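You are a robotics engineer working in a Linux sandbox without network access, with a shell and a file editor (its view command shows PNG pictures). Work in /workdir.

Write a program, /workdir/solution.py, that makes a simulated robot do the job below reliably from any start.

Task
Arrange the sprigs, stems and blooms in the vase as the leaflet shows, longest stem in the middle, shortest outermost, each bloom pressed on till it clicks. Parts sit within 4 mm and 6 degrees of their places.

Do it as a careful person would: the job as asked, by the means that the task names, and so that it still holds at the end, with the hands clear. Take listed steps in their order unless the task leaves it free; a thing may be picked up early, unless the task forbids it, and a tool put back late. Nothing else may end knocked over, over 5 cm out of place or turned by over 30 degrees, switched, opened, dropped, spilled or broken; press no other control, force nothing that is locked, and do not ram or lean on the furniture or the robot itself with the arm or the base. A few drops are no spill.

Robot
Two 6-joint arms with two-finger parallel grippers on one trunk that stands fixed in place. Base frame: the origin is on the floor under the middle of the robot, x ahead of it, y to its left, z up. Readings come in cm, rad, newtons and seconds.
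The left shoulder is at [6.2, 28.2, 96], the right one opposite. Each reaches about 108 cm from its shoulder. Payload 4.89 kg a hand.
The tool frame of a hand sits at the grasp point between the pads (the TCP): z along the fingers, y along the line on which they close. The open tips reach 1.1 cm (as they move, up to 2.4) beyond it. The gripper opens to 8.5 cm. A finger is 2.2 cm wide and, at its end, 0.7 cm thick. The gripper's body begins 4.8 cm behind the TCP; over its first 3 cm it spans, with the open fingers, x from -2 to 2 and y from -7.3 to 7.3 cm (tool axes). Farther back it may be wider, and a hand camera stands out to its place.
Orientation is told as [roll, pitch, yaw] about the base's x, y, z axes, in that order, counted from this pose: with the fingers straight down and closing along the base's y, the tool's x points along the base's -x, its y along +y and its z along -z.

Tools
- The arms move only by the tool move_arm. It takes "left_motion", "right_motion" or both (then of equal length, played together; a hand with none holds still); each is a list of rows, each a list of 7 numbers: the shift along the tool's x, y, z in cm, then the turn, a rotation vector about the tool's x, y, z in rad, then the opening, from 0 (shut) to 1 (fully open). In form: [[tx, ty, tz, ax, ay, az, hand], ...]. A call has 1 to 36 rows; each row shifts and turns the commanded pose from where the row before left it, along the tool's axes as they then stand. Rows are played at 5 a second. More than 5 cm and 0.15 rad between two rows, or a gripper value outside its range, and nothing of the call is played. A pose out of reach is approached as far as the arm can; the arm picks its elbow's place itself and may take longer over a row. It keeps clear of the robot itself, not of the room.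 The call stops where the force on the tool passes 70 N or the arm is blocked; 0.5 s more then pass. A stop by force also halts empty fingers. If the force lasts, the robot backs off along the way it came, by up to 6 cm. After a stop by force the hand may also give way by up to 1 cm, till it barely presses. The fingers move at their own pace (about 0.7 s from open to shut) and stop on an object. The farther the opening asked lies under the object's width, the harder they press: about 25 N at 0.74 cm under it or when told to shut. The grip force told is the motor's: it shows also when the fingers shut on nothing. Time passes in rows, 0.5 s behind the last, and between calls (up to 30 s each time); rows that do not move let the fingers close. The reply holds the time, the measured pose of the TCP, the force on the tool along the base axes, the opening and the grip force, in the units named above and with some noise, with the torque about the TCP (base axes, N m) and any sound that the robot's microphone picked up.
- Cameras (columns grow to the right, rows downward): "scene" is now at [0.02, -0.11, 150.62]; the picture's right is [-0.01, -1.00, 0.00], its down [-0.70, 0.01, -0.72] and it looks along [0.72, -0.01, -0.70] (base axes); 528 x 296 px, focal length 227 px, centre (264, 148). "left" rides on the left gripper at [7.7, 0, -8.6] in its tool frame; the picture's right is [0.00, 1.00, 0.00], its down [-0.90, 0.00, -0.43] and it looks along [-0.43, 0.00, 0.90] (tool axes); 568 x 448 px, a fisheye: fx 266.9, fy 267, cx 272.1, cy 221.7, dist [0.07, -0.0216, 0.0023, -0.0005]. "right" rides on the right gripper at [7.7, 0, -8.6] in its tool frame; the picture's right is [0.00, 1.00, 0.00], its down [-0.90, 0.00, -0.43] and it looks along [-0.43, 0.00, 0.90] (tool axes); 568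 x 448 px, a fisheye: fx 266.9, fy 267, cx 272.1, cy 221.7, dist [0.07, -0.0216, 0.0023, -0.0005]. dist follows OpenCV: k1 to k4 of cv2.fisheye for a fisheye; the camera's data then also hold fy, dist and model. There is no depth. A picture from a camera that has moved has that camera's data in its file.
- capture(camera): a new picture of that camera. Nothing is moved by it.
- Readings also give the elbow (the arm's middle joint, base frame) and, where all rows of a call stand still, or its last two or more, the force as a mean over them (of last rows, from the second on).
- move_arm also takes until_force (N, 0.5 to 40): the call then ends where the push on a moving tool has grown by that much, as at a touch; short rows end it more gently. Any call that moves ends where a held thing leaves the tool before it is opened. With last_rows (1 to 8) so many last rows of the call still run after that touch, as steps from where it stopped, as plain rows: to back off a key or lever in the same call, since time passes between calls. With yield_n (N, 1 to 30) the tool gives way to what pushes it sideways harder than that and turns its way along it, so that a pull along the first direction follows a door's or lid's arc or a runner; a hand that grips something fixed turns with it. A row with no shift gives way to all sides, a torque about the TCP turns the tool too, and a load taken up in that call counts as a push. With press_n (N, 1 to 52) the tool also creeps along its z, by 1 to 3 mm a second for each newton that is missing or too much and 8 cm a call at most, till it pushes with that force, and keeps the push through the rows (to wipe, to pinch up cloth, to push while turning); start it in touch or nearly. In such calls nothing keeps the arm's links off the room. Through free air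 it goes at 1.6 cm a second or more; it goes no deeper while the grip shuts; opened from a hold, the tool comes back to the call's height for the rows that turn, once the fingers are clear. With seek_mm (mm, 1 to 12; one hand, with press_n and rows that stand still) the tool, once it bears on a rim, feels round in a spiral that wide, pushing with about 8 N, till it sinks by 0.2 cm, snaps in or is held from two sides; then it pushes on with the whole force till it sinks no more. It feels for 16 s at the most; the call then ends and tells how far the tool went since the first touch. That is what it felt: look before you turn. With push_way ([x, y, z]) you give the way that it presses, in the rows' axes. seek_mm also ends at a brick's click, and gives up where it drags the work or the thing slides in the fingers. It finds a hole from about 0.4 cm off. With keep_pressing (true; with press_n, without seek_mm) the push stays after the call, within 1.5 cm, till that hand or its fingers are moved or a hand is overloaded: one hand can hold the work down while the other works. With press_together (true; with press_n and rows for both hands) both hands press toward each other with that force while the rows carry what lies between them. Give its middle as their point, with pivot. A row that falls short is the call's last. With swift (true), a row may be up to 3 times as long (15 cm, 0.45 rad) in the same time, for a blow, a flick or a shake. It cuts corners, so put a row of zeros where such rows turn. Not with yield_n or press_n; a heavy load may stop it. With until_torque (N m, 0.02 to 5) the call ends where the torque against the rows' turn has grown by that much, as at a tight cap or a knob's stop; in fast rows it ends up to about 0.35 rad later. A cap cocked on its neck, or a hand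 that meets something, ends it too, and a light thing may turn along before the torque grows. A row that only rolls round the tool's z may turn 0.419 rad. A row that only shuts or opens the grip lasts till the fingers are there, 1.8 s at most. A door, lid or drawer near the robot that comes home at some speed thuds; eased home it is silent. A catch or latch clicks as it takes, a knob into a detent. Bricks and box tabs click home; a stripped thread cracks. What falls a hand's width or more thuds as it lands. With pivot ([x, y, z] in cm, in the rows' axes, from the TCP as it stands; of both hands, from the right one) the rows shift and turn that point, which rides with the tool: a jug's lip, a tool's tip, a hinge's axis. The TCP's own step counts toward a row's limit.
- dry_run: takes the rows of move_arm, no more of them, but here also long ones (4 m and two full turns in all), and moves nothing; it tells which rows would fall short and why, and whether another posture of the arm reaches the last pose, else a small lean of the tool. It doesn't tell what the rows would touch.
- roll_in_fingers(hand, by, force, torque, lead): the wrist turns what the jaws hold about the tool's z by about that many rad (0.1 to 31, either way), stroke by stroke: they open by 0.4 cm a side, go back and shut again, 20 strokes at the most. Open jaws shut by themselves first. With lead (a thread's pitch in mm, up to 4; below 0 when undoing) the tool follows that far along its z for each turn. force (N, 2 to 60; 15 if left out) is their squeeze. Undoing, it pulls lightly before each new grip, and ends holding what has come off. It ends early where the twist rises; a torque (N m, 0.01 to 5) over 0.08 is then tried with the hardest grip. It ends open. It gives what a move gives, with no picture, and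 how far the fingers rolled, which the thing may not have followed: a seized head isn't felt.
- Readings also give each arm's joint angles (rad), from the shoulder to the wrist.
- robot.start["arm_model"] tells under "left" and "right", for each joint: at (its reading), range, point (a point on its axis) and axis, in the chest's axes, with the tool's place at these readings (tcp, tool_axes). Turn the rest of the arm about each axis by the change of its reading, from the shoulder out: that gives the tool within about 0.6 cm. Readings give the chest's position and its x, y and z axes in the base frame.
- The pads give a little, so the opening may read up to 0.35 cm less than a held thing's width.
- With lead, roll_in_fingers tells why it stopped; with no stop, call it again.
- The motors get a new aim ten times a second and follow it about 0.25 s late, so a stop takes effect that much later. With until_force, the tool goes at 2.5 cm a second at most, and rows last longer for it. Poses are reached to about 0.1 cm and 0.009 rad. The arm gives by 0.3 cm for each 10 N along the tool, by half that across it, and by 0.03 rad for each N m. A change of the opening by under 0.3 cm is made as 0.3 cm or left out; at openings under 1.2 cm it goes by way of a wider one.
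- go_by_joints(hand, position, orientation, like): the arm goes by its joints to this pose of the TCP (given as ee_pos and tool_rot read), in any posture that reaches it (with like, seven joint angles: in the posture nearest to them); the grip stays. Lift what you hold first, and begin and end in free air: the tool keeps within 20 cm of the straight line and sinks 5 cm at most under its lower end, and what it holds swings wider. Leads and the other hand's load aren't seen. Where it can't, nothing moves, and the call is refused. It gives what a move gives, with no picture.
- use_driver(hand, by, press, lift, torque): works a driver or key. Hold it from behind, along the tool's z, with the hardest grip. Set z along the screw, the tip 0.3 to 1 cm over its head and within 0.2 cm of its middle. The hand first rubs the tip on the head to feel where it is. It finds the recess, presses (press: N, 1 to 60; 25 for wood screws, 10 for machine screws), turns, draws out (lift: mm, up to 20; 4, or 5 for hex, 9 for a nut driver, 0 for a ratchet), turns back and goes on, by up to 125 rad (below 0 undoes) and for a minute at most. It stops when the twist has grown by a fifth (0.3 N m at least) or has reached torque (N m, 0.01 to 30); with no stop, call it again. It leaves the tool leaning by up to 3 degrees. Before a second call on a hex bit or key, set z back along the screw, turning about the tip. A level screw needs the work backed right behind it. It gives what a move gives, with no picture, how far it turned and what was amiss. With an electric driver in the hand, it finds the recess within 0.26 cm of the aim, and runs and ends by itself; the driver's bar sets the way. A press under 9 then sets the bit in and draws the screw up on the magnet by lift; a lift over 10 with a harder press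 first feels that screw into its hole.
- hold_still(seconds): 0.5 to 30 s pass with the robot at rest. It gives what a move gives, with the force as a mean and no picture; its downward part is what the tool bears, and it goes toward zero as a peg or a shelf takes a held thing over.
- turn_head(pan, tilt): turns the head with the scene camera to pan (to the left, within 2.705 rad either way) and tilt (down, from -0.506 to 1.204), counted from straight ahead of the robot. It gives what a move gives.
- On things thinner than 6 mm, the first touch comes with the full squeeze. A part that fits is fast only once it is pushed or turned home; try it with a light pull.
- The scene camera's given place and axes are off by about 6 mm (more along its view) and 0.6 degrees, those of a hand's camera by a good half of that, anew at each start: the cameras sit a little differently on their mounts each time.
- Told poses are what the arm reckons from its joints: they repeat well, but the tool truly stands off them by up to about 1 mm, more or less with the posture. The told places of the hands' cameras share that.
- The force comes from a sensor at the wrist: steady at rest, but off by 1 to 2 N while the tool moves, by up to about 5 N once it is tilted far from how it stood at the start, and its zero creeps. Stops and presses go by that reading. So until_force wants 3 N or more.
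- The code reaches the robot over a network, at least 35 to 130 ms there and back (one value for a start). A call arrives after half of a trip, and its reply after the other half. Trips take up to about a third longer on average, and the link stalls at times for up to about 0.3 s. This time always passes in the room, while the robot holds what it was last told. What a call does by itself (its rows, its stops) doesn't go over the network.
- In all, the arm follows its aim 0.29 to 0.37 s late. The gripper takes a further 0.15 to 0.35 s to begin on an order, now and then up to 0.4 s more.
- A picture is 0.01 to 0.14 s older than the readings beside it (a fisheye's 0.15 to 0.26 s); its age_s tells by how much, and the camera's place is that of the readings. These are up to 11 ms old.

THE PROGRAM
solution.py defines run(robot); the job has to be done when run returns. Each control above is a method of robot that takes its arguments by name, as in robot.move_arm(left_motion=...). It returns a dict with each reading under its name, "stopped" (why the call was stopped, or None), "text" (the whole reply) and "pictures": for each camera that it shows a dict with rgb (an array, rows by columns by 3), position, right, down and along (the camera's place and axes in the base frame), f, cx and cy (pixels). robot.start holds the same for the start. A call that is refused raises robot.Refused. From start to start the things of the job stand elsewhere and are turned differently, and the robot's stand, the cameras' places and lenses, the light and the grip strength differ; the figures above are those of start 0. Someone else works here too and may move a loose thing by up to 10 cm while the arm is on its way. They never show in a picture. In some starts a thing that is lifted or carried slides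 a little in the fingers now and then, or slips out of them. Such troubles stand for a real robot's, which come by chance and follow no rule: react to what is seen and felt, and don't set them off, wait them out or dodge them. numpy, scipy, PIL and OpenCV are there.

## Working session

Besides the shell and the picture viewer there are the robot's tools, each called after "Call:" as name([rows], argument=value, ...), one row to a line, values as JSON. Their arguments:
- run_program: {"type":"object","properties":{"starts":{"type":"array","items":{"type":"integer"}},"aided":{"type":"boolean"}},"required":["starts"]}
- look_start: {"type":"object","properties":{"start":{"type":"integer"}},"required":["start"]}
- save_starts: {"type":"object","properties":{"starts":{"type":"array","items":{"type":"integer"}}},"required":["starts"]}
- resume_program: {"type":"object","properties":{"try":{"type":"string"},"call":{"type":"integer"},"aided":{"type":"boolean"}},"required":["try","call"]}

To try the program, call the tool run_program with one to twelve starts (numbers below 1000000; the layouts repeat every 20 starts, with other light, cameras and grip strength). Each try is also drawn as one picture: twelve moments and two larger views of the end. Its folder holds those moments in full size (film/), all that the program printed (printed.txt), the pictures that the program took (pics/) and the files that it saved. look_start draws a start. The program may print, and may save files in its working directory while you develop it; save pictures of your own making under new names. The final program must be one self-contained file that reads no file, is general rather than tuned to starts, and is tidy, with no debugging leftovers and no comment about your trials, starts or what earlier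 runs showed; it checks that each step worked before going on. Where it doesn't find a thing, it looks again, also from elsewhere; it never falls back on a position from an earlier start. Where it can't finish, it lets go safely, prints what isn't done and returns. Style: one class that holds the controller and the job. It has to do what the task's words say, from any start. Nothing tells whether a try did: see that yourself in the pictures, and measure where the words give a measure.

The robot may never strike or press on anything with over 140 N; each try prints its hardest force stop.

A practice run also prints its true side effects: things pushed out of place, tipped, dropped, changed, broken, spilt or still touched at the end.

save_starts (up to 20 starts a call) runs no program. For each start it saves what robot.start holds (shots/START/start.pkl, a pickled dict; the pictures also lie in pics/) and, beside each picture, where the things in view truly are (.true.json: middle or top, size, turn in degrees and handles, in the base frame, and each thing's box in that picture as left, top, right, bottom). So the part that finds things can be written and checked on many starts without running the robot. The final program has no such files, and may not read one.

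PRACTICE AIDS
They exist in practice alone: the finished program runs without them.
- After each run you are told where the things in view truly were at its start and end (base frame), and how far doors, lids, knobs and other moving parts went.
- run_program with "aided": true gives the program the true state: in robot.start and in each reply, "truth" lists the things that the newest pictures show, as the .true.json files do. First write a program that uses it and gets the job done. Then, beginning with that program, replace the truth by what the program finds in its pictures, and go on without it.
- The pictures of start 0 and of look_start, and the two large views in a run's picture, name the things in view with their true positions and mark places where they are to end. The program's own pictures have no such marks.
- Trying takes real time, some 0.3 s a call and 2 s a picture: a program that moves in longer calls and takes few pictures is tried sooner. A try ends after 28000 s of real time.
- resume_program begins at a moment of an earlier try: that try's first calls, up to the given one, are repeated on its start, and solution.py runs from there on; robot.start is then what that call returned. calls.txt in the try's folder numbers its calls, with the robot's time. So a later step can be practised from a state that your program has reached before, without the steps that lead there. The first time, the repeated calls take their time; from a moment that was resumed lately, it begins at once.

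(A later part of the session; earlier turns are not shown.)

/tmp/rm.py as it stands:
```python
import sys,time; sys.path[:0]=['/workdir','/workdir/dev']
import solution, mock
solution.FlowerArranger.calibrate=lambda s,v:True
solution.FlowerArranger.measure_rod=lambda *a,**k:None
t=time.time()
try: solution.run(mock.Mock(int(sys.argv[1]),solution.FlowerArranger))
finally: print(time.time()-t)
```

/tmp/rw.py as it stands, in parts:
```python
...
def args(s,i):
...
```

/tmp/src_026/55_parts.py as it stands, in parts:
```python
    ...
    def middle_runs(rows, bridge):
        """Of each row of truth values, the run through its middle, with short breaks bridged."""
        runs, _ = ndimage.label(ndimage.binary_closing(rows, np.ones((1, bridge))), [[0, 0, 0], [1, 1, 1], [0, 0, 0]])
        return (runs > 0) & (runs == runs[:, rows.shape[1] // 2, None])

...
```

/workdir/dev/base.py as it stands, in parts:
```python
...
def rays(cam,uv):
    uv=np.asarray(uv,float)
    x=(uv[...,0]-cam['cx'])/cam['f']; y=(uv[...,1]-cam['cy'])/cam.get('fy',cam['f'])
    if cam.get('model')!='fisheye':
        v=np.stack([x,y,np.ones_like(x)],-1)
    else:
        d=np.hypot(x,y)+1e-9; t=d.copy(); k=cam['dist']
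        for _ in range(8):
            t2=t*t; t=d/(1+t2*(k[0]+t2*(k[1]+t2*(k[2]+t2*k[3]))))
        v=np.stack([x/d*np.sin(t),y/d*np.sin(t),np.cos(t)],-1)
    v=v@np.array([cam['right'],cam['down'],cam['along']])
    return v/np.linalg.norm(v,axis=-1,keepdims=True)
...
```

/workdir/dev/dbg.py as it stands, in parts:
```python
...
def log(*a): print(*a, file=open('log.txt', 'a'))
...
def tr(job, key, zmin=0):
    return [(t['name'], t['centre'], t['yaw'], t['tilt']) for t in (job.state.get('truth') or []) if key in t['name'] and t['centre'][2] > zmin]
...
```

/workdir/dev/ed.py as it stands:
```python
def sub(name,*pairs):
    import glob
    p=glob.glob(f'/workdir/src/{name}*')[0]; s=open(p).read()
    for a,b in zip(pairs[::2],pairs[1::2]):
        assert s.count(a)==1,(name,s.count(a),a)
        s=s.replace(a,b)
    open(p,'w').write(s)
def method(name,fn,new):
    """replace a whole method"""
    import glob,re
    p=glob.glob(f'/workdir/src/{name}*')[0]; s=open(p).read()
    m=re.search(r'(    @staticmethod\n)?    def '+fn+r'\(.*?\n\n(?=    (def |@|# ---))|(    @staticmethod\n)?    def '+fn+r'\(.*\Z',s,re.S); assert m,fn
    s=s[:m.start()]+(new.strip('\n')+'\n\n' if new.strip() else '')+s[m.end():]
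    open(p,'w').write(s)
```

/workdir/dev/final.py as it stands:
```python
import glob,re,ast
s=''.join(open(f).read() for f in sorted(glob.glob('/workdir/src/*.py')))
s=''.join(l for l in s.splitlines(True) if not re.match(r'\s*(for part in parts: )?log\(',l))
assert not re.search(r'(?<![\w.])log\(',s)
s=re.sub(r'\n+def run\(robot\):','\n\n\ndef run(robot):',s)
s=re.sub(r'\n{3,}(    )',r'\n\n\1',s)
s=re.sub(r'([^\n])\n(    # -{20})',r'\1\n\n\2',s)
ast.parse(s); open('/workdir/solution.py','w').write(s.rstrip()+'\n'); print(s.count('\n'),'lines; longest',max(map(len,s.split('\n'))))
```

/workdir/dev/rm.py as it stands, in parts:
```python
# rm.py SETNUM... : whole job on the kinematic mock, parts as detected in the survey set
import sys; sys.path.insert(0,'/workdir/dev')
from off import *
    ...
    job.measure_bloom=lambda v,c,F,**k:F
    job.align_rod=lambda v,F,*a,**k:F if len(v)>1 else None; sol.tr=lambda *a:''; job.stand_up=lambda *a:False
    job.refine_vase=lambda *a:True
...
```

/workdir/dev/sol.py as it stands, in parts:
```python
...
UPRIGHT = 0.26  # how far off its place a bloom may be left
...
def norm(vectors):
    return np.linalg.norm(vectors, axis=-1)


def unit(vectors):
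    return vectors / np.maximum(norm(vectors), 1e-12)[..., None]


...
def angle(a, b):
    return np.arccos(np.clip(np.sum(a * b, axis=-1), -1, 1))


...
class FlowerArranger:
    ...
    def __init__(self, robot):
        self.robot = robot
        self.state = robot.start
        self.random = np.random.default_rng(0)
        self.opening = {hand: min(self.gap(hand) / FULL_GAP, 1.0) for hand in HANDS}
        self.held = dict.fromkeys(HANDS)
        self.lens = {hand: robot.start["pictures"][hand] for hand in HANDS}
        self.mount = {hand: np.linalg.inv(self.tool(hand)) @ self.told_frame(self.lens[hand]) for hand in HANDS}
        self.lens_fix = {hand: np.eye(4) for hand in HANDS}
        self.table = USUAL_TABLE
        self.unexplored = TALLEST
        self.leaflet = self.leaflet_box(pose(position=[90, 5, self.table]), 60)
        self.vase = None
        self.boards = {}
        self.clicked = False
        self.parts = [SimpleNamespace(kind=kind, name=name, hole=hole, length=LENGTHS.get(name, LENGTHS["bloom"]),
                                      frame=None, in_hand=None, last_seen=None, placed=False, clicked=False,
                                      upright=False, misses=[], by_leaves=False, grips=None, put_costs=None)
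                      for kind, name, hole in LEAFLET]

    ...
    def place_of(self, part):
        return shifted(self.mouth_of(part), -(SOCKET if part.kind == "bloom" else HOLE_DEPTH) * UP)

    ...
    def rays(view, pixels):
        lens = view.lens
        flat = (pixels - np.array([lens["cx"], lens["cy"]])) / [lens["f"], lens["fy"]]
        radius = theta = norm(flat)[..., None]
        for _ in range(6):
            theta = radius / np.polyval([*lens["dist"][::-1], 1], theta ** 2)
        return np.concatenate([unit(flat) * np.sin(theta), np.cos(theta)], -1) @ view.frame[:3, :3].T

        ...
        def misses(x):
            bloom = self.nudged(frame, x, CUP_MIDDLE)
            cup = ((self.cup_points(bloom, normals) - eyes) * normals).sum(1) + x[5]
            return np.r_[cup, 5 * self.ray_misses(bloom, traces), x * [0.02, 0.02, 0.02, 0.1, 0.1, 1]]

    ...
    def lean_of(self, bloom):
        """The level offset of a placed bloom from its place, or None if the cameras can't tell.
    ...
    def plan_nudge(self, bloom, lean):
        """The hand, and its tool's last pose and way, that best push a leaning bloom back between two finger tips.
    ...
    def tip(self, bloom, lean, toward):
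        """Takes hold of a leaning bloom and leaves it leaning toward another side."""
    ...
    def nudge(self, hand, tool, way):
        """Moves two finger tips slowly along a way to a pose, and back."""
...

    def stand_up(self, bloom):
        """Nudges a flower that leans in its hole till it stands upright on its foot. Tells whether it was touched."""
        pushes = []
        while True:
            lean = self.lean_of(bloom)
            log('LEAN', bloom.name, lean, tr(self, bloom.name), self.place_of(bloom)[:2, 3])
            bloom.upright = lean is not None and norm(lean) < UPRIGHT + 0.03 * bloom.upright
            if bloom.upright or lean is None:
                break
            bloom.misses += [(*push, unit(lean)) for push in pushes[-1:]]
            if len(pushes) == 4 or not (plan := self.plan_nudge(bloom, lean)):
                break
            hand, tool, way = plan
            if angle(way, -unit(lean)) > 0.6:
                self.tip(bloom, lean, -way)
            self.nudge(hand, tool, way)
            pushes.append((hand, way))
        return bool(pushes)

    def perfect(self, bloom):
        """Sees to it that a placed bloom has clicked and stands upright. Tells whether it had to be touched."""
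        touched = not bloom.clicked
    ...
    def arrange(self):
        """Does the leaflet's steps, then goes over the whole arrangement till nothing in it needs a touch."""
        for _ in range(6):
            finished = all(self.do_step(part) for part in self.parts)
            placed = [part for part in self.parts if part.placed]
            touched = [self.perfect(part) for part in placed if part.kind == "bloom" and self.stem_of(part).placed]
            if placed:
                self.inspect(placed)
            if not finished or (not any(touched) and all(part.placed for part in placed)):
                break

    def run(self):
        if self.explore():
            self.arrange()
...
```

```bash
cd /workdir && python3 - <<'E'
import sys; sys.path.insert(0,'/workdir/dev')
from ed import *
method('80','stand_up','''
    def stand_up(self, bloom):
        """Nudges a flower that leans in its hole till it stands upright on its foot. Tells whether it was touched."""
        for pushes in range(5):
            lean = self.lean_of(bloom)
            log('LEAN', bloom.name, lean, tr(self, bloom.name), self.place_of(bloom)[:2, 3])
            bloom.upright = lean is not None and norm(lean) < UPRIGHT + 0.03 * bloom.upright
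            if bloom.upright or lean is None:
                break
            if bloom.last_push:
                bloom.misses.append((*bloom.last_push, unit(lean)))
                bloom.last_push = None
            if pushes == 4 or not (plan := self.plan_nudge(bloom, lean)):
                break
            hand, tool, way = plan
            if angle(way, -unit(lean)) > 0.6:
                self.tip(bloom, lean, -way)
            self.nudge(hand, tool, way)
            bloom.last_push = hand, way
        return pushes > 0
''')
sub('10','''                                      upright=False, misses=[], by_leaves=False, grips=None, put_costs=None)''',
'''                                      upright=False, last_push=None, misses=[], by_leaves=False, grips=None,
                                      put_costs=None)''')
sub('80','''        for _ in range(6):
            finished''','''        for _ in range(8):
            finished''','''            if not finished or (not any(touched) and all(part.placed for part in placed)):
                break
''','''            if not finished or (not any(touched) and all(part.placed for part in placed)):
                return
        for part in self.parts:
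            part.upright = False
''')
E
cp -r src /tmp/src_030; time python3 dev/rm.py 27 30 q; awk 'length>120 && !/log\(/' src/*.py
```

```text
===== 016_start27 vase [78.64  7.08] 137
sprig   True cpu 5 sim 34 {'route': 5, 'aim': 1, 'enter': 1}
sprig   True cpu 5 sim 32 {'route': 5, 'aim': 1, 'enter': 1}
sprig   True cpu 5 sim 38 {'route': 6, 'aim': 1, 'enter': 1}
short   True cpu 7 sim 36 {'route': 5, 'aim': 1, 'enter': 1}
short   True cpu 14 sim 55 {'route': 12, 'meeting_place': 1, 'hand_over': 1, 'route_FAIL': 2, 'aim': 1, 'enter': 1}
pink    True cpu 3 sim 35 {'route': 5, 'aim': 1, 'enter': 1}
red     True cpu 3 sim 40 {'route': 5, 'aim': 1, 'enter': 1}
medium  True cpu 10 sim 67 {'route': 11, 'meeting_place': 1, 'hand_over': 1, 'aim': 1, 'enter': 1}
medium  True cpu 11 sim 61 {'route': 12, 'meeting_place': 1, 'hand_over': 1, 'route_FAIL': 1, 'aim': 1, 'enter': 1}
yellow  True cpu 4 sim 41 {'route': 6, 'aim': 1, 'enter': 1}
purple  True cpu 5 sim 43 {'route': 7, 'route_FAIL': 1, 'aim': 1, 'enter': 1}
long    True cpu 6 sim 38 {'route': 6, 'aim': 1, 'enter': 1}
orange  True cpu 4 sim 38 {'route': 5, 'aim': 1, 'enter': 1}
===== 016_start30 vase [72.3  13.96] -154
sprig   True cpu 5 sim 34 {'route': 5, 'aim': 1, 'enter': 1}
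sprig   True cpu 5 sim 41 {'route': 6, 'aim': 1, 'enter': 1}
sprig   True cpu 18 sim 61 {'route': 17, 'route_FAIL': 8, 'aim': 3, 'aim_FAIL': 1, 'aim_apart': 1, 'enter': 1}
short   True cpu 10 sim 58 {'route': 11, 'meeting_place': 1, 'hand_over': 1, 'route_FAIL': 1, 'aim': 1, 'enter': 1}
short   True cpu 12 sim 65 {'route': 12, 'meeting_place': 1, 'hand_over': 1, 'route_FAIL': 1, 'aim': 1, 'enter': 1}
pink    True cpu 3 sim 41 {'route': 6, 'aim': 1, 'enter': 1}
red     True cpu 6 sim 43 {'route': 5, 'aim': 1, 'enter': 1}
medium  True cpu 8 sim 57 {'route': 10, 'meeting_place': 1, 'hand_over': 1, 'aim': 1, 'enter': 1}
medium not detected
yellow  True cpu 5 sim 41 {'route': 6, 'aim': 1, 'enter': 1}
purple  True cpu 5 sim 38 {'route': 6, 'aim': 1, 'enter': 1}
long    True cpu 8 sim 63 {'route': 11, 'meeting_place': 1, 'hand_over': 1, 'aim': 1, 'enter': 1}
orange  True cpu 4 sim 54 {'route': 6, 'aim': 1, 'enter': 1}
real	3m1.424s
user	2m59.194s
sys	0m1.499s
```

```bash
cd /workdir && python3 dev/final.py && cp solution.py /tmp/final_030.py; python3 -m pyflakes solution.py 2>&1 | head; python3 - <<'E'
import ast,re
s=open('/workdir/solution.py').read(); t=ast.parse(s)
print(re.findall(r'open\(|pickle|truth|log\(|print\(',s))
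# unused locals / methods / constants
for f in ast.walk(t):
    if isinstance(f,ast.FunctionDef):
        st={n.id for n in ast.walk(f) if isinstance(n,ast.Name) and isinstance(n.ctx,ast.Store)}|{a.arg for a in f.args.args}
        ld={n.id for n in ast.walk(f) if isinstance(n,ast.Name) and isinstance(n.ctx,ast.Load)}
        u=st-ld-{'_','self'}
        if u: print('unused in',f.name,u)
        if len(re.findall(r'\b'+f.name+r'\b',s))<2 and f.name!='__init__': print('unused function',f.name)
for n in t.body:
    if isinstance(n,ast.Assign):
        for m in ast.walk(n.targets[0]):
            if isinstance(m,ast.Name) and len(re.findall(r'\b'+m.id+r'\b',s))<2: print('unused const',m.id)
E
sed -n '/def find_vase/,/def edge_map/p' solution.py | head -5; cat src/40_vase.py src/52_bloom.py
```

```text
2039 lines; longest 120
python3.13: No module named pyflakes
['log(', 'truth', 'print(']
    def find_vase(self):
        """Looks for the vase from above, and calibrates the cameras on it."""
        top = self.table + 2 * VASE_HALF[2]
        for hand, x, y in (("left", 78, 6), ("right", 74, -8), ("left", 76, 24), ("right", 76, -26), ("left", 90, 4)):
            middle = np.array([x, y, top])
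    # ---------------------------------------------------------------- finding the vase

    def ring_match(self, view, middle, half, cell):
        """How well each spot of a level square looks like a ringed hole, and the spots' offsets."""
        size = int(0.88 / cell)
        radius = np.hypot(*np.meshgrid(*[np.arange(-size, size + 1) * cell] * 2))
        ring = 1 - 0.8 * np.clip((0.31 - radius) / cell + 0.5, 0, 1)
        ring -= 0.6 * np.clip((0.07 - np.abs(radius - 0.58)) / cell + 0.5, 0, 1)
        blur = 0.0028 * norm(middle - view.frame[:3, 3]) / cell
        ring = cv2.GaussianBlur(ring.astype(np.float32), (0, 0), blur, borderType=cv2.BORDER_REPLICATE)
        offsets = np.arange(-int(half / cell) - size, int(half / cell) + size + 1) * cell
        x, y = np.meshgrid(offsets, offsets, indexing="ij")
        patch = self.sample(view, view.rgb[..., 0], middle + np.stack([x, y, 0 * x], -1))
        mean = cv2.blur(patch, ring.shape)
        contrast = np.sqrt(np.maximum(cv2.blur(patch * patch, ring.shape) - mean * mean, 0)) / (mean + 20)
        match = cv2.matchTemplate(patch, ring, cv2.TM_CCOEFF_NORMED)
        return match * np.minimum(contrast[size:-size, size:-size] / 0.06, 1), offsets[size:-size]

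    def spot_vase(self, view, middle, half, rises=(0.0,)):
        """The best fit of the hole pattern in a level square, or so far above it: its score and the top's pose."""
        match, offsets = self.ring_match(view, middle, half, 0.12)
        peaks = np.argwhere((match == ndimage.maximum_filter(match, 15)) & (match > 0.45))
        peaks = peaks[np.argsort(-match[tuple(peaks.T)])[:16]]
        merit = ndimage.maximum_filter(match, 3).clip(0) ** 2
        turns = turn(np.outer(np.radians(np.arange(0, 360, 1.5)), UP))
        eye, best = view.frame[:3, 3], (0.0, None)
        for rise in rises if len(peaks) else ():
            scale = (eye[2] - middle[2]) / (eye[2] - middle[2] - rise)
            patterns = (HOLES @ np.swapaxes(turns, 1, 2))[..., :2] * scale / 0.12
            centres = peaks[:, None, None] - patterns
            cells = np.rint(centres[:, :, :, None] + patterns[:, None]).astype(int).clip(0, len(match) - 1)
            scores = merit[cells[..., 0], cells[..., 1]].sum(-1)
            at = np.unravel_index(scores.argmax(), scores.shape)
            if scores[at] > best[0]:
                seeming = middle + np.r_[offsets[0] + 0.12 * centres[at], 0]
                best = scores[at], pose(turns[at[1]], eye + (seeming - eye) / scale)
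        return best

    def ring_pixels(self, view, vase, half=0.5):
        """The indices and the exact pixels of the open holes that a view shows."""
        indices, found = [], []
        places = carry(vase, HOLES)
        for index in np.flatnonzero(self.open_to(view, places + (self.vase - vase)[2, 3] * UP)):
            match, offsets = self.ring_match(view, places[index], half, 0.04)
            peak = np.array(np.unravel_index(match.argmax(), match.shape))
            if match.max() > 0.8 and 0 < peak.min() and peak.max() < len(match) - 1:
                lines = np.array([match[peak[0] - 1:peak[0] + 2, peak[1]], match[peak[0], peak[1] - 1:peak[1] + 2]])
                fine = (lines @ [0.5, 0, -0.5]) / (lines @ [1, -2, 1])
                indices.append(index)
                found.append(self.pixels(view, places[index] + np.r_[offsets[peak] + 0.04 * fine, 0]))
        return indices, np.reshape(found, (-1, 2))

    def calibrate(self, views):
        """Finds how the cameras truly sit on the hands, and the vase, from views of its holes."""
        sightings = []
        for view in views:
            score, vase = self.spot_vase(view, self.vase[:3, 3], 13, np.arange(-1.5, 1.6, 0.3))
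            if score > 2.2:
                sightings.append((view, *self.ring_pixels(view, vase)))
        sightings = [sighting for sighting in sightings if len(sighting[1]) >= 4]
        if any(sum(view.hand == hand for view, _, _ in sightings) < 3 for hand in HANDS):
            return False

        def unpack(x):
            fixes = {hand: pose(turn(fix[3:]), fix[:3]) for hand, fix in zip(HANDS, x[4:16].reshape(2, 6))}
            return self.vase @ pose(turn(x[3] * UP), x[:3]), fixes

        def misfit(x):
            vase, fixes = unpack(x)
            errors = []
            for view, indices, found in sightings:
                places = carry(vase, HOLES[indices]) + x[16:] * (0.5 if view.hand == "left" else -0.5)
                errors.append(self.pixels(changed(view, frame=view.told @ fixes[view.hand]), places) - found)
            return np.concatenate(errors).ravel()

        spread = np.r_[[5.0] * 4, ([0.4] * 3 + [0.007] * 3) * 2, [0.05] * 3]
        x = least_squares(lambda x: np.r_[misfit(x), 0.3 * x / spread], np.zeros(19), loss="soft_l1").x
        if np.median(np.abs(misfit(x))) > 0.5:
            return False
        self.vase, self.lens_fix = unpack(x)
        self.table = self.vase[2, 3] - 2 * VASE_HALF[2]
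        for view in views:
            view.frame = view.told @ self.lens_fix[view.hand]
        return True

    def find_vase(self):
        """Looks for the vase from above, and calibrates the cameras on it."""
        top = self.table + 2 * VASE_HALF[2]
        for hand, x, y in (("left", 78, 6), ("right", 74, -8), ("left", 76, 24), ("right", 76, -26), ("left", 90, 4)):
            middle = np.array([x, y, top])
            for view in self.look(hand, middle[None], 1, (70, 85), (30,)):
                score, vase = self.spot_vase(view, middle, 24, np.arange(-8, 8, 0.4))
                if score < 4.2:
                    continue
                self.vase, self.table = vase, vase[2, 3] - 2 * VASE_HALF[2]
                views = []
                for side in (hand, OTHER[hand]):
                    self.park(OTHER[side])
                    views += self.look(side, carry(vase, HOLES), 4, (50, 65, 80), (19, 24), apart=0.7)
                if self.calibrate(views):
                    return views
                self.vase, self.table = None, top - 2 * VASE_HALF[2]
            self.park(hand)
        return None

    # ---------------------------------------------------------------- measuring blooms

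    @staticmethod
    def cup_points(frame, normals):
        """The points of a bloom's cup that lie farthest along the normals."""
        axis = frame[:3, 2]
        outward = unit(normals - np.outer(normals @ axis, axis))
        points = frame[:3, 3] + CUP[:, :1, None] * axis + CUP[:, 1:, None] * outward
        return points[(points * normals).sum(-1).argmax(0), np.arange(len(normals))]

    def cup_planes(self, view, colour, middle):
        """The normals of planes through the eye that touch the patches of a colour near a point."""
        eye = view.frame[:3, 3]
        sight = line_frame(eye, unit(middle - eye))[:3, :3]
        rays = self.rays(view, np.argwhere(np.abs(self.silhouette(view, colour) + 0.5) < 0.3)[:, ::-1]) @ sight
        rays = rays[rays[:, 2] > np.cos(3.7 / norm(middle - eye))]
        if len(rays) < 20 or norm(middle - eye) > 50:
            return np.zeros((0, 3))
        around = turn(np.outer(np.arange(24) * np.pi / 12, UP))[:, :2, 0]
        reach = (rays[:, :2] / rays[:, 2:] @ around.T).max(0) + 0.5 / view.lens["f"]
        return unit(np.c_[around, -reach]) @ sight.T

    def fit_bloom(self, views, planes, frame, traces=()):
        """The frame in which a bloom touches the planes and its neck meets the traces, and the cup's misses."""
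        planes = [normals[self.open_to(view, self.cup_points(frame, normals))] for view, normals in zip(views, planes)]
        if sum(len(normals) > 3 for normals in planes) < 2:
            return None, None
        eyes = np.repeat([view.frame[:3, 3] for view in views], list(map(len, planes)), axis=0)
        normals = np.vstack(planes)

        def misses(x):
            bloom = self.nudged(frame, x, CUP_MIDDLE)
            cup = ((self.cup_points(bloom, normals) - eyes) * normals).sum(1) + x[5]
            return np.r_[cup, 5 * self.ray_misses(bloom, traces), x * [0.02, 0.02, 0.02, 0.1, 0.1, 1]]

        fit = least_squares(misses, np.zeros(6), loss="soft_l1", f_scale=0.08, xtol=1e-3, ftol=1e-3)
        return self.nudged(frame, fit.x, CUP_MIDDLE), np.abs(fit.fun[:len(normals)])

    def measure_bloom(self, views, colour, frame, any_way=False, neck_needed=False):
        """The frame of a bloom near a given one, or None. With `any_way` its axis is not known beforehand."""
        middle = on_axis(frame, CUP_MIDDLE)
        planes = [self.cup_planes(view, colour, middle) for view in views]
        tilt, heading = combinations((1.0, 2.1), np.arange(6) * np.pi / 3)
        axes = np.vstack([np.c_[np.sin(tilt) * np.cos(heading), np.sin(tilt) * np.sin(heading), np.cos(tilt)], UP, -UP])
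        best = np.inf, None
        for axis in axes if any_way else [frame[:3, 2]]:
            bloom, misses = self.fit_bloom(views, planes, line_frame(middle - CUP_MIDDLE * axis, axis))
            if bloom is not None:
                neck = on_axis(bloom, 0.4)[None]
                gaps = [np.fmin(self.beyond(view, "green", neck)[0], 0.3) for view in views
                        if self.open_to(view, neck)[0] and angle(unit(view.frame[:3, 3] - neck), bloom[:3, 2]) > 1.15]
                cost = np.minimum(misses, 0.4).mean() + 0.3 * sum(gaps) / len(views)
                best = min(best, (cost, bloom), key=lambda option: option[0])
        frame, necks = best[1], []
        for reach in (0.7, 0.3):
            if frame is None:
                return None
            necks = [self.trace_rod(view, frame, (0.1, 0.8), reach, [(0.0, 1)], NECK_RADIUS)
                     for view in views if norm(view.frame[:3, 3] - middle) < 25]
            frame, misses = self.fit_bloom(views, planes, frame, sum(necks, []))
        log('   bloom', round(best[0], 3), [len(n) for n in necks], None if frame is None else (round(np.median(misses), 3), len(misses), self.ray_misses(frame, sum(necks, []))))
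        if frame is None or np.median(misses) > 0.2 or (neck_needed and not self.crosswise(necks)):
            return None
        return frame
```

```bash
cd /workdir && sed -i 's/Of each row of truth values,/Of each row of flags,/' src/55_parts.py && python3 dev/final.py && cp solution.py /tmp/final_030.py && rm -rf /tmp/src_030 && cp -r src /tmp/src_030 && grep -n "#" solution.py | grep -v -- "-----" | cut -c1-160; md5sum solution.py
```

```text
2039 lines; longest 120
19:# The arm (right one; the left is its mirror image) and the gripper.
26:LINKS, BODY = slice(None, 14), slice(-14, None)  # among an arm's balls: those of its links and of the gripper's body
28:# How the hands move.
29:MARGIN = 1.8  # the clearance on the way from place to place
31:JAW_PLAY, IDLE_GAP = 1.4, 1.9  # how much wider than a part the fingers open, and how far when idle
36:PATIENCE = 3600  # seconds after which no new attempt is begun
38:# The kit.
39:USUAL_TABLE = 75.0  # a first guess at the table's height
40:TALLEST, LYING = 12.0, 6.0  # how high loose parts can stand and lie
44:LEAN = 0.06  # how far a stem can lean in its hole
45:STROKES = {"sprig": 2.6, "stem": 2.4, "bloom": SOCKET}  # how far the hand brings a part in
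47:ROD_RADIUS, PIN, STALK = 0.25, 0.9, 6.4  # a stem ends in a pale pin; a sprig has leaves over a bare stalk
49:RESTS = {"sprig": [1.37], "stem": [np.pi / 2], "bloom": [0.0, 0.9]}  # the tilts at which parts rest on the table
50:CUP = np.array([[1.25, 1.68, 1.82, 2.1, 2.45, 2.9, 3.25, 3.6, 3.75],  # a bloom's heights and radii
53:UPRIGHT = 0.26  # how far off its place a bloom may be left
54:COLOURS = {  # hue and its tolerance in degrees, least saturation
57:LEAFLET = [  # the leaflet's steps in their order: kind, name and hole
62:WORKPLACE = np.array([[54.0, -56.0], [122.0, 68.0]])  # the corners of the area that is searched
195159f969dada480d19a53057cb464c  solution.py
```

Call:
run_program(starts=[70,71,72,73,74,75,76,77,78,79])

```text
start 70: the program ran to its end; ended at 1870 s after 759 calls; force stops 0; side effects: none; picture: runs/030_start70/film.png
truly, at the start (base frame, cm): blue and white vase middle [72.3, 13.9, 77.2], turned -154.0 degrees; short flower stem middle [78.2, 43.2, 76.4], turned -99.0 degrees; medium flower stem middle [80.3, 56.6, 76.4], turned -99.0 degrees; long flower stem middle [78.9, 47.7, 76.4], turned -99.0 degrees; medium flower stem middle [77.5, 38.8, 76.4], turned -99.0 degrees; short flower stem middle [79.6, 52.1, 76.4], turned -99.0 degrees; leaf sprig middle [89.4, 8.7, 75.2], turned 80.0 degrees; leaf sprig middle [78.1, -7.8, 75.6], turned -130.0 degrees; leaf sprig middle [84.3, -22.0, 80.3], turned -131.0 degrees; pink bloom middle [76.7, -20.4, 76.8], turned -173.0 degrees; yellow bloom middle [68.8, -7.5, 76.8], turned 92.0 degrees; orange bloom middle [77.5, 0.8, 75.5], turned -23.0 degrees; purple bloom middle [67.3, -25.6, 76.8], turned -8.0 degrees; red bloom middle [66.3, -15.0, 76.8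], turned -78.0 degrees; bloom board middle [76.5, -13.9, 75.5], turned -91.0 degrees; stem board middle [78.9, 47.7, 75.2], turned -99.0 degrees
truly, at the end (base frame, cm): blue and white vase middle [72.3, 13.9, 77.2], turned -154.0 degrees; short flower stem middle [65.9, 8.8, 82.1], turned -108.0 degrees; medium flower stem middle [76.8, 14.0, 83.6], turned -79.0 degrees; long flower stem middle [73.1, 12.4, 85.1], turned -153.0 degrees; medium flower stem middle [69.6, 10.4, 83.6], turned -88.0 degrees; short flower stem middle [80.3, 15.8, 82.1], turned -111.0 degrees; leaf sprig middle [66.0, 13.0, 82.0], turned 87.0 degrees; leaf sprig middle [76.3, 18.3, 81.9], turned 11.0 degrees; leaf sprig middle [71.6, 16.2, 81.9], turned -102.0 degrees; pink bloom middle [80.3, 15.9, 88.9], turned -142.0 degrees; yellow bloom middle [76.7, 14.0, 91.9], turned -84.0 degrees; orange bloom middle [73.2, 12.4, 94.9], turned -81.0 degrees; purple bloom middle [69.6, 10.4, 91.9], turned 18.0 degrees; red bloom middle [65.9, 8.8, 88.9], turned -67.0 degrees
All parts are in their places.

start 71: the program ran to its end; ended at 1360 s after 575 calls; force stops 0; side effects: none; picture: runs/030_start71/film.png
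truly, at the start (base frame, cm): blue and white vase middle [77.1, 12.2, 77.2], turned 62.0 degrees; short flower stem middle [88.7, 36.6, 76.4], turned -117.0 degrees; medium flower stem middle [94.7, 48.7, 76.4], turned -117.0 degrees; long flower stem middle [90.7, 40.6, 76.4], turned -117.0 degrees; medium flower stem middle [86.7, 32.6, 76.4], turned -117.0 degrees; short flower stem middle [92.7, 44.7, 76.4], turned -117.0 degrees; leaf sprig middle [90.1, -18.6, 80.4], turned -155.0 degrees; leaf sprig middle [91.3, -25.9, 80.3], turned -9.0 degrees; pink bloom middle [83.5, -26.0, 76.8], turned -129.0 degrees; yellow bloom middle [75.6, -6.8, 76.8], turned -156.0 degrees; orange bloom middle [82.0, -14.5, 76.8], turned 180.0 degrees; purple bloom middle [74.6, -29.9, 76.8], turned 99.0 degrees; red bloom middle [71.6, -19.2, 76.8], turned 157.0 degrees; bloom board middle [82.5, -18.5, 75.5], turned -90.0 degrees
truly, at the end (base frame, cm): blue and white vase middle [77.1, 12.2, 77.2], turned 62.0 degrees; short flower stem middle [79.2, 20.1, 82.1], turned 164.0 degrees; medium flower stem middle [73.6, 9.6, 83.6], turned -26.0 degrees; long flower stem middle [75.5, 13.1, 85.1], turned -85.0 degrees; medium flower stem middle [77.5, 16.5, 83.6], turned -118.0 degrees; short flower stem middle [71.8, 5.9, 82.1], turned -75.0 degrees; leaf sprig middle [81.8, 16.1, 82.0], turned 60.0 degrees; leaf sprig middle [76.4, 6.3, 81.9], turned -136.0 degrees; leaf sprig middle [78.6, 11.1, 81.9], turned 14.0 degrees; pink bloom middle [71.8, 5.9, 88.9], turned -112.0 degrees; yellow bloom middle [73.6, 9.6, 91.9], turned -155.0 degrees; orange bloom middle [75.5, 13.2, 94.9], turned -171.0 degrees; purple bloom middle [77.5, 16.6, 91.9], turned 132.0 degrees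; red bloom middle [79.2, 20.1, 88.9], turned -178.0 degrees
All parts are in their places.

start 72: the program ran to its end; ended at 1421 s after 560 calls; force stops 0; side effects: none; picture: runs/030_start72/film.png
truly, at the start (base frame, cm): blue and white vase middle [77.3, 4.3, 77.2], turned -108.0 degrees; short flower stem middle [82.4, 34.4, 76.4], turned -95.0 degrees; medium flower stem middle [83.6, 47.9, 76.4], turned -95.0 degrees; long flower stem middle [82.8, 38.9, 76.4], turned -95.0 degrees; medium flower stem middle [81.9, 29.9, 76.4], turned -95.0 degrees; short flower stem middle [83.2, 43.4, 76.4], turned -95.0 degrees; leaf sprig middle [92.3, -0.3, 75.2], turned -21.0 degrees; leaf sprig middle [85.1, -23.6, 80.4], turned -155.0 degrees; leaf sprig middle [85.5, -31.4, 80.3], turned -130.0 degrees; pink bloom middle [77.0, -27.5, 76.8], turned 180.0 degrees; yellow bloom middle [66.8, -11.9, 76.8], turned -164.0 degrees; orange bloom middle [77.0, -19.5, 76.8], turned 180.0 degrees; purple bloom middle [73.5, -34.2, 76.8], turned -176.0 degrees; red bloom middle [64.2, -23.0, 75.5], turned 12.0 degrees; bloom board middle [77.5, -23.5, 75.5], turned -90.0 degrees; stem board middle [82.8, 38.9, 75.2], turned -95.0 degrees
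truly, at the end (base frame, cm): blue and white vase middle [77.3, 4.3, 77.2], turned -108.0 degrees; short flower stem middle [76.5, -4.0, 82.1], turned -82.0 degrees; medium flower stem middle [80.2, 7.5, 83.6], turned -29.0 degrees; long flower stem middle [79.0, 3.8, 85.1], turned -43.0 degrees; medium flower stem middle [77.8, -0.1, 83.6], turned -39.0 degrees; short flower stem middle [81.5, 11.3, 82.1], turned 170.0 degrees; leaf sprig middle [73.0, -1.0, 81.9], turned 30.0 degrees; leaf sprig middle [77.0, 10.4, 81.9], turned 97.0 degrees; leaf sprig middle [75.1, 5.3, 82.0], turned -108.0 degrees; pink bloom middle [81.5, 11.3, 88.9], turned -161.0 degrees; yellow bloom middle [80.1, 7.5, 91.9], turned 109.0 degrees; orange bloom middle [79.1, 3.7, 94.9], turned -159.0 degrees; purple bloom middle [77.9, -0.2, 91.9], turned -149.0 degrees; red bloom middle [76.5, -4.2, 88.9], turned 153.0 degrees
All parts are in their places.

start 73: the program ran to its end; ended at 1382 s after 531 calls; force stops 0; side effects: none; picture: runs/030_start73/film.png
truly, at the start (base frame, cm): blue and white vase middle [72.8, 5.2, 77.2], turned 171.0 degrees; short flower stem middle [78.7, 31.4, 76.4], turned -93.0 degrees; medium flower stem middle [79.4, 44.9, 76.4], turned -93.0 degrees; long flower stem middle [78.9, 35.9, 76.4], turned -93.0 degrees; medium flower stem middle [78.4, 27.0, 76.4], turned -93.0 degrees; short flower stem middle [79.1, 40.4, 76.4], turned -93.0 degrees; leaf sprig middle [94.3, -9.0, 75.2], turned 139.0 degrees; leaf sprig middle [85.2, -24.0, 80.4], turned -154.0 degrees; leaf sprig middle [85.8, -31.8, 80.3], turned -129.0 degrees; pink bloom middle [77.2, -28.1, 76.8], turned -179.0 degrees; yellow bloom middle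 [77.9, -10.9, 75.9], turned -177.0 degrees; orange bloom middle [70.4, -14.0, 76.8], turned -108.0 degrees; purple bloom middle [67.3, -37.9, 75.5], turned -113.0 degrees; red bloom middle [67.2, -29.2, 76.8], turned -2.0 degrees; bloom board middle [77.7, -24.1, 75.5], turned -89.0 degrees; stem board middle [78.9, 35.9, 75.2], turned -93.0 degrees
truly, at the end (base frame, cm): blue and white vase middle [72.8, 5.2, 77.2], turned 171.0 degrees; short flower stem middle [64.6, 4.6, 82.1], turned -103.0 degrees; medium flower stem middle [76.5, 2.8, 83.6], turned -127.0 degrees; long flower stem middle [72.6, 3.5, 85.1], turned -154.0 degrees; medium flower stem middle [68.5, 4.0, 83.6], turned -117.0 degrees; short flower stem middle [80.3, 2.1, 82.1], turned -95.0 degrees; leaf sprig middle [67.0, 8.3, 82.0], turned 27.0 degrees; leaf sprig middle [78.9, 6.1, 82.0], turned 36.0 degrees; leaf sprig middle [73.4, 7.8, 81.9], turned -110.0 degrees; pink bloom middle [80.3, 2.0, 88.9], turned -159.0 degrees; yellow bloom middle [76.5, 2.8, 91.9], turned -170.0 degrees; orange bloom middle [72.7, 3.5, 94.9], turned -96.0 degrees; purple bloom middle [68.5, 4.0, 91.9], turned 43.0 degrees; red bloom middle [64.6, 4.6, 88.9], turned 26.0 degrees; stem board middle [78.9, 35.8, 75.2], turned -93.0 degrees
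All parts are in their places.

start 74: the program ran to its end; ended at 1420 s after 574 calls; force stops 0; side effects: none; picture: runs/030_start74/film.png
truly, at the start (base frame, cm): blue and white vase middle [78.5, 12.7, 77.2], turned -152.0 degrees; short flower stem middle [89.9, 36.1, 76.4], turned -99.0 degrees; medium flower stem middle [92.0, 49.4, 76.4], turned -99.0 degrees; long flower stem middle [90.6, 40.5, 76.4], turned -99.0 degrees; medium flower stem middle [89.3, 31.7, 76.4], turned -99.0 degrees; short flower stem middle [91.3, 45.0, 76.4], turned -99.0 degrees; leaf sprig middle [99.1, -9.3, 75.2], turned -46.0 degrees; leaf sprig middle [91.1, -19.3, 80.4], turned -155.0 degrees; leaf sprig middle [91.5, -27.1, 80.3], turned -130.0 degrees; pink bloom middle [83.1, -23.3, 76.8], turned -180.0 degrees; yellow bloom middle [74.8, -5.9, 75.5], turned 175.0 degrees; orange bloom middle [83.0, -15.3, 76.8], turned -180.0 degrees; purple bloom middle [81.8, -7.8, 76.8], turned -79.0 degrees; red bloom middle [73.5, -19.5, 76.8], turned 160.0 degrees; stem board middle [90.6, 40.5, 75.2], turned -99.0 degrees
truly, at the end (base frame, cm): blue and white vase middle [78.5, 12.7, 77.2], turned -152.0 degrees; short flower stem middle [86.5, 14.8, 82.1], turned -78.0 degrees; medium flower stem middle [76.0, 9.2, 83.6], turned -151.0 degrees; long flower stem middle [79.5, 11.1, 85.1], turned -86.0 degrees; medium flower stem middle [83.0, 13.0, 83.6], turned -116.0 degrees; short flower stem middle [72.4, 7.3, 82.1], turned -107.0 degrees; leaf sprig middle [72.5, 11.8, 82.0], turned -149.0 degrees; leaf sprig middle [82.7, 18.0, 81.9], turned -94.0 degrees; leaf sprig middle [77.6, 15.1, 81.9], turned -99.0 degrees; pink bloom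 middle [86.5, 14.5, 88.9], turned -150.0 degrees; yellow bloom middle [83.0, 13.0, 91.9], turned -156.0 degrees; orange bloom middle [79.5, 11.1, 94.9], turned -166.0 degrees; purple bloom middle [76.0, 9.2, 91.9], turned -59.0 degrees; red bloom middle [72.4, 7.3, 88.9], turned -179.0 degrees
All parts are in their places.

start 75: the program ran to its end; ended at 1360 s after 558 calls; force stops 0; side effects: none; picture: runs/030_start75/film.png
truly, at the start (base frame, cm): blue and white vase middle [84.1, 7.0, 77.2], turned 71.0 degrees; short flower stem middle [96.0, 33.2, 76.4], turned -63.0 degrees; medium flower stem middle [89.8, 45.2, 76.4], turned -63.0 degrees; long flower stem middle [93.9, 37.2, 76.4], turned -63.0 degrees; medium flower stem middle [98.0, 29.2, 76.4], turned -63.0 degrees; short flower stem middle [91.9, 41.2, 76.4], turned -63.0 degrees; leaf sprig middle [99.4, 10.1, 75.2], turned 145.0 degrees; leaf sprig middle [95.1, -18.0, 80.4], turned -152.0 degrees; leaf sprig middle [95.9, -25.8, 80.3], turned -127.0 degrees; pink bloom middle [87.2, -22.4, 76.8], turned -177.0 degrees; yellow bloom middle [74.7, -8.8, 75.5], turned 71.0 degrees; orange bloom middle [87.0, -11.1, 76.8], turned -83.0 degrees; purple bloom middle [76.2, -27.3, 75.9], turned -140.0 degrees; red bloom middle [80.0, -18.7, 76.8], turned -177.0 degrees; bloom board middle [87.5, -18.4, 75.5], turned -87.0 degrees; stem board middle [93.9, 37.2, 75.2], turned -63.0 degrees
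truly, at the end (base frame, cm): blue and white vase middle [84.1, 7.0, 77.2], turned 71.0 degrees; short flower stem middle [85.0, 15.0, 82.1], turned -59.0 degrees; medium flower stem middle [81.1, 3.8, 83.6], turned -72.0 degrees; long flower stem middle [82.5, 7.5, 85.1], turned -42.0 degrees; medium flower stem middle [83.6, 11.3, 83.6], turned -35.0 degrees; short flower stem middle [79.9, -0.1, 82.1], turned -154.0 degrees; leaf sprig middle [87.7, 12.0, 81.9], turned -1.0 degrees; leaf sprig middle [85.8, 6.2, 81.9], turned 1.0 degrees; leaf sprig middle [84.7, 0.9, 81.9], turned -137.0 degrees; pink bloom middle [79.9, -0.1, 88.9], turned -159.0 degrees; yellow bloom middle [81.1, 3.8, 91.9], turned -133.0 degrees; orange bloom middle [82.5, 7.5, 94.9], turned -72.0 degrees; purple bloom middle [83.6, 11.3, 91.9], turned -116.0 degrees; red bloom middle [85.0, 15.0, 88.9], turned -148.0 degrees
All parts are in their places.

start 76: the program ran to its end; ended at 1485 s after 640 calls; force stops 0; side effects: none; picture: runs/030_start76/film.png
truly, at the start (base frame, cm): blue and white vase middle [83.3, 8.8, 77.2], turned 75.0 degrees; short flower stem middle [80.1, 36.0, 76.4], turned -105.0 degrees; medium flower stem middle [83.5, 49.0, 76.4], turned -105.0 degrees; long flower stem middle [81.2, 40.3, 76.4], turned -105.0 degrees; medium flower stem middle [78.9, 31.6, 76.4], turned -105.0 degrees; short flower stem middle [82.3, 44.7, 76.4], turned -105.0 degrees; leaf sprig middle [87.8, -7.7, 75.8], turned -123.0 degrees; leaf sprig middle [98.9, -24.2, 74.7], turned -146.0 degrees; leaf sprig middle [90.5, -26.5, 80.3], turned -130.0 degrees; pink bloom middle [82.0, -22.5, 76.8], turned 180.0 degrees; yellow bloom middle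 [70.1, -6.6, 75.5], turned -56.0 degrees; orange bloom middle [82.0, -14.5, 76.8], turned 180.0 degrees; purple bloom middle [73.5, -23.3, 76.8], turned 25.0 degrees; red bloom middle [82.9, -29.6, 76.8], turned -97.0 degrees; stem board middle [81.2, 40.3, 75.2], turned -105.0 degrees; bloom board middle [82.5, -18.5, 75.5], turned -90.0 degrees
truly, at the end (base frame, cm): blue and white vase middle [83.3, 8.7, 77.2], turned 75.0 degrees; short flower stem middle [79.6, 1.5, 82.1], turned -150.0 degrees; medium flower stem middle [82.5, 13.0, 83.6], turned -113.0 degrees; long flower stem middle [81.6, 9.1, 85.1], turned -107.0 degrees; medium flower stem middle [80.5, 5.4, 83.6], turned -126.0 degrees; short flower stem middle [83.7, 16.9, 82.1], turned -136.0 degrees; leaf sprig middle [83.9, 2.7, 81.9], turned -108.0 degrees; leaf sprig middle [87.0, 13.7, 81.9], turned 109.0 degrees; leaf sprig middle [85.6, 8.4, 81.9], turned -129.0 degrees; pink bloom middle [79.7, 1.6, 88.9], turned -135.0 degrees; yellow bloom middle [80.5, 5.3, 91.9], turned 81.0 degrees; orange bloom middle [81.6, 9.1, 94.9], turned -165.0 degrees; purple bloom middle [82.5, 13.1, 91.9], turned 48.0 degrees; red bloom middle [83.7, 16.8, 88.9], turned -61.0 degrees
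All parts are in their places.

start 77: the program ran to its end; ended at 1921 s after 773 calls; force stops 0; side effects: none; picture: runs/030_start77/film.png
truly, at the start (base frame, cm): blue and white vase middle [83.2, 11.5, 77.2], turned -41.0 degrees; short flower stem middle [94.7, 35.5, 76.4], turned -87.0 degrees; medium flower stem middle [93.9, 49.0, 76.4], turned -87.0 degrees; long flower stem middle [94.4, 40.0, 76.4], turned -87.0 degrees; medium flower stem middle [95.0, 31.0, 76.4], turned -87.0 degrees; short flower stem middle [94.2, 44.5, 76.4], turned -87.0 degrees; leaf sprig middle [103.6, 7.3, 75.2], turned 117.0 degrees; leaf sprig middle [91.0, -12.8, 75.6], turned 3.0 degrees; leaf sprig middle [95.6, -26.4, 80.3], turned -130.0 degrees; pink bloom middle [86.9, -24.8, 76.8], turned 98.0 degrees; yellow bloom middle [80.1, -10.5, 76.8], turned 180.0 degrees; orange bloom middle [87.1, -14.5, 76.8], turned -179.0 degrees; purple bloom middle [75.3, -26.9, 75.9], turned 45.0 degrees; red bloom middle [76.9, -18.2, 76.8], turned 120.0 degrees
truly, at the end (base frame, cm): blue and white vase middle [83.2, 11.5, 77.2], turned -41.0 degrees; short flower stem middle [90.4, 7.6, 82.1], turned -65.0 degrees; medium flower stem middle [81.4, 15.5, 83.6], turned -13.0 degrees; long flower stem middle [84.4, 13.0, 85.1], turned -22.0 degrees; medium flower stem middle [87.5, 10.2, 83.6], turned -143.0 degrees; short flower stem middle [78.4, 18.1, 82.1], turned -82.0 degrees; leaf sprig middle [86.1, 5.6, 81.9], turned 53.0 degrees; leaf sprig middle [77.2, 14.1, 82.0], turned -66.0 degrees; leaf sprig middle [81.8, 10.1, 81.9], turned -115.0 degrees; pink bloom middle [78.5, 18.2, 88.9], turned 133.0 degrees; yellow bloom middle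 [81.3, 15.5, 91.9], turned -161.0 degrees; orange bloom middle [84.3, 13.1, 94.9], turned -169.0 degrees; purple bloom middle [87.5, 10.3, 91.9], turned 63.0 degrees; red bloom middle [90.4, 7.5, 88.9], turned 140.0 degrees
All parts are in their places.

start 78: the program ran to its end; ended at 1301 s after 561 calls; force stops 0; side effects: none; picture: runs/030_start78/film.png
truly, at the start (base frame, cm): blue and white vase middle [84.1, 12.2, 77.2], turned -86.0 degrees; short flower stem middle [90.7, 32.5, 76.4], turned -92.0 degrees; medium flower stem middle [91.3, 46.0, 76.4], turned -92.0 degrees; long flower stem middle [90.9, 37.0, 76.4], turned -92.0 degrees; medium flower stem middle [90.6, 28.0, 76.4], turned -92.0 degrees; short flower stem middle [91.1, 41.5, 76.4], turned -92.0 degrees; leaf sprig middle [97.8, 4.4, 75.2], turned 84.0 degrees; leaf sprig middle [90.1, -18.6, 80.4], turned -155.0 degrees; leaf sprig middle [90.5, -26.4, 80.3], turned -130.0 degrees; pink bloom middle [83.2, -25.0, 76.8], turned 110.0 degrees; yellow bloom middle [73.9, -9.1, 76.8], turned 58.0 degrees; orange bloom middle [81.7, -5.4, 75.9], turned 162.0 degrees; purple bloom middle [71.0, -28.9, 75.9], turned -46.0 degrees; red bloom middle [82.5, -16.9, 76.8], turned 43.0 degrees; bloom board middle [82.5, -18.5, 75.5], turned -90.0 degrees; stem board middle [90.9, 37.0, 75.2], turned -92.0 degrees
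truly, at the end (base frame, cm): blue and white vase middle [84.1, 12.2, 77.2], turned -86.0 degrees; short flower stem middle [86.4, 4.3, 82.1], turned -82.0 degrees; medium flower stem middle [85.6, 16.4, 83.6], turned -43.0 degrees; long flower stem middle [86.0, 12.5, 85.1], turned -74.0 degrees; medium flower stem middle [86.3, 8.3, 83.6], turned -92.0 degrees; short flower stem middle [85.4, 20.3, 82.1], turned -74.0 degrees; leaf sprig middle [82.2, 5.8, 82.0], turned 28.0 degrees; leaf sprig middle [81.9, 17.9, 81.9], turned 173.0 degrees; leaf sprig middle [82.2, 12.2, 82.0], turned -124.0 degrees; pink bloom middle [85.4, 20.3, 88.9], turned 137.0 degrees; yellow bloom middle [85.6, 16.4, 91.9], turned 86.0 degrees; orange bloom middle [86.1, 12.5, 94.9], turned 177.0 degrees; purple bloom middle [86.4, 8.4, 91.9], turned -19.0 degrees; red bloom middle [86.4, 4.4, 88.9], turned 55.0 degrees
All parts are in their places.

start 79: the program ran to its end; ended at 3054 s after 1005 calls; force stops 0; side effects: sl bloom1 on the floor; sl sprig1 on the floor; picture: runs/030_start79/film.png
truly, at the start (base frame, cm): blue and white vase middle [80.2, 10.8, 77.2], turned 147.0 degrees; short flower stem middle [82.2, 45.4, 76.4], turned -91.0 degrees; medium flower stem middle [82.6, 58.9, 76.4], turned -91.0 degrees; long flower stem middle [82.3, 49.9, 76.4], turned -91.0 degrees; medium flower stem middle [82.1, 40.9, 76.4], turned -91.0 degrees; short flower stem middle [82.4, 54.4, 76.4], turned -91.0 degrees; leaf sprig middle [78.5, -1.5, 75.6], turned 78.0 degrees; leaf sprig middle [85.1, -13.6, 80.4], turned -155.0 degrees; leaf sprig middle [85.5, -21.4, 80.3], turned -130.0 degrees; pink bloom middle [77.0, -17.5, 76.8], turned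 180.0 degrees; yellow bloom middle [67.4, -4.0, 76.8], turned 115.0 degrees; orange bloom middle [76.6, -24.6, 76.8], turned -29.0 degrees; purple bloom middle [68.3, -25.2, 76.8], turned -150.0 degrees; red bloom middle [70.0, -13.5, 76.8], turned 180.0 degrees; bloom board middle [77.5, -13.5, 75.5], turned -90.0 degrees; stem board middle [82.3, 49.9, 75.2], turned -91.0 degrees
truly, at the end (base frame, cm): blue and white vase middle [80.3, 11.1, 77.2], turned 149.0 degrees; short flower stem middle [86.2, 5.4, 82.1], turned -28.0 degrees; medium flower stem middle [82.6, 59.0, 76.4], turned -92.0 degrees; long flower stem middle [82.3, 50.0, 76.4], turned -92.0 degrees; medium flower stem middle [82.1, 41.0, 76.4], turned -92.0 degrees; short flower stem middle [86.7, 9.9, 82.1], turned -2.0 degrees; leaf sprig middle [76.4, 16.3, 82.0], turned -99.0 degrees; leaf sprig middle [81.7, 13.3, 81.9], turned -140.0 degrees; pink bloom middle [65.1, -9.6, 76.9], turned 167.0 degrees; yellow bloom middle [33.2, 6.5, 1.9], turned -59.0 degrees; orange bloom middle [78.7, -30.7, 75.9], turned 49.0 degrees; purple bloom middle [68.4, -27.7, 75.5], turned -120.0 degrees; red bloom middle [58.7, -4.9, 76.8], turned 174.0 degrees
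Not done: short stem not in its place; pink bloom not in its place; red bloom not in its place; medium stem not in its place; medium stem not in its place; yellow bloom not in its place; purple bloom not in its place; long stem not in its place; orange bloom not in its place
```

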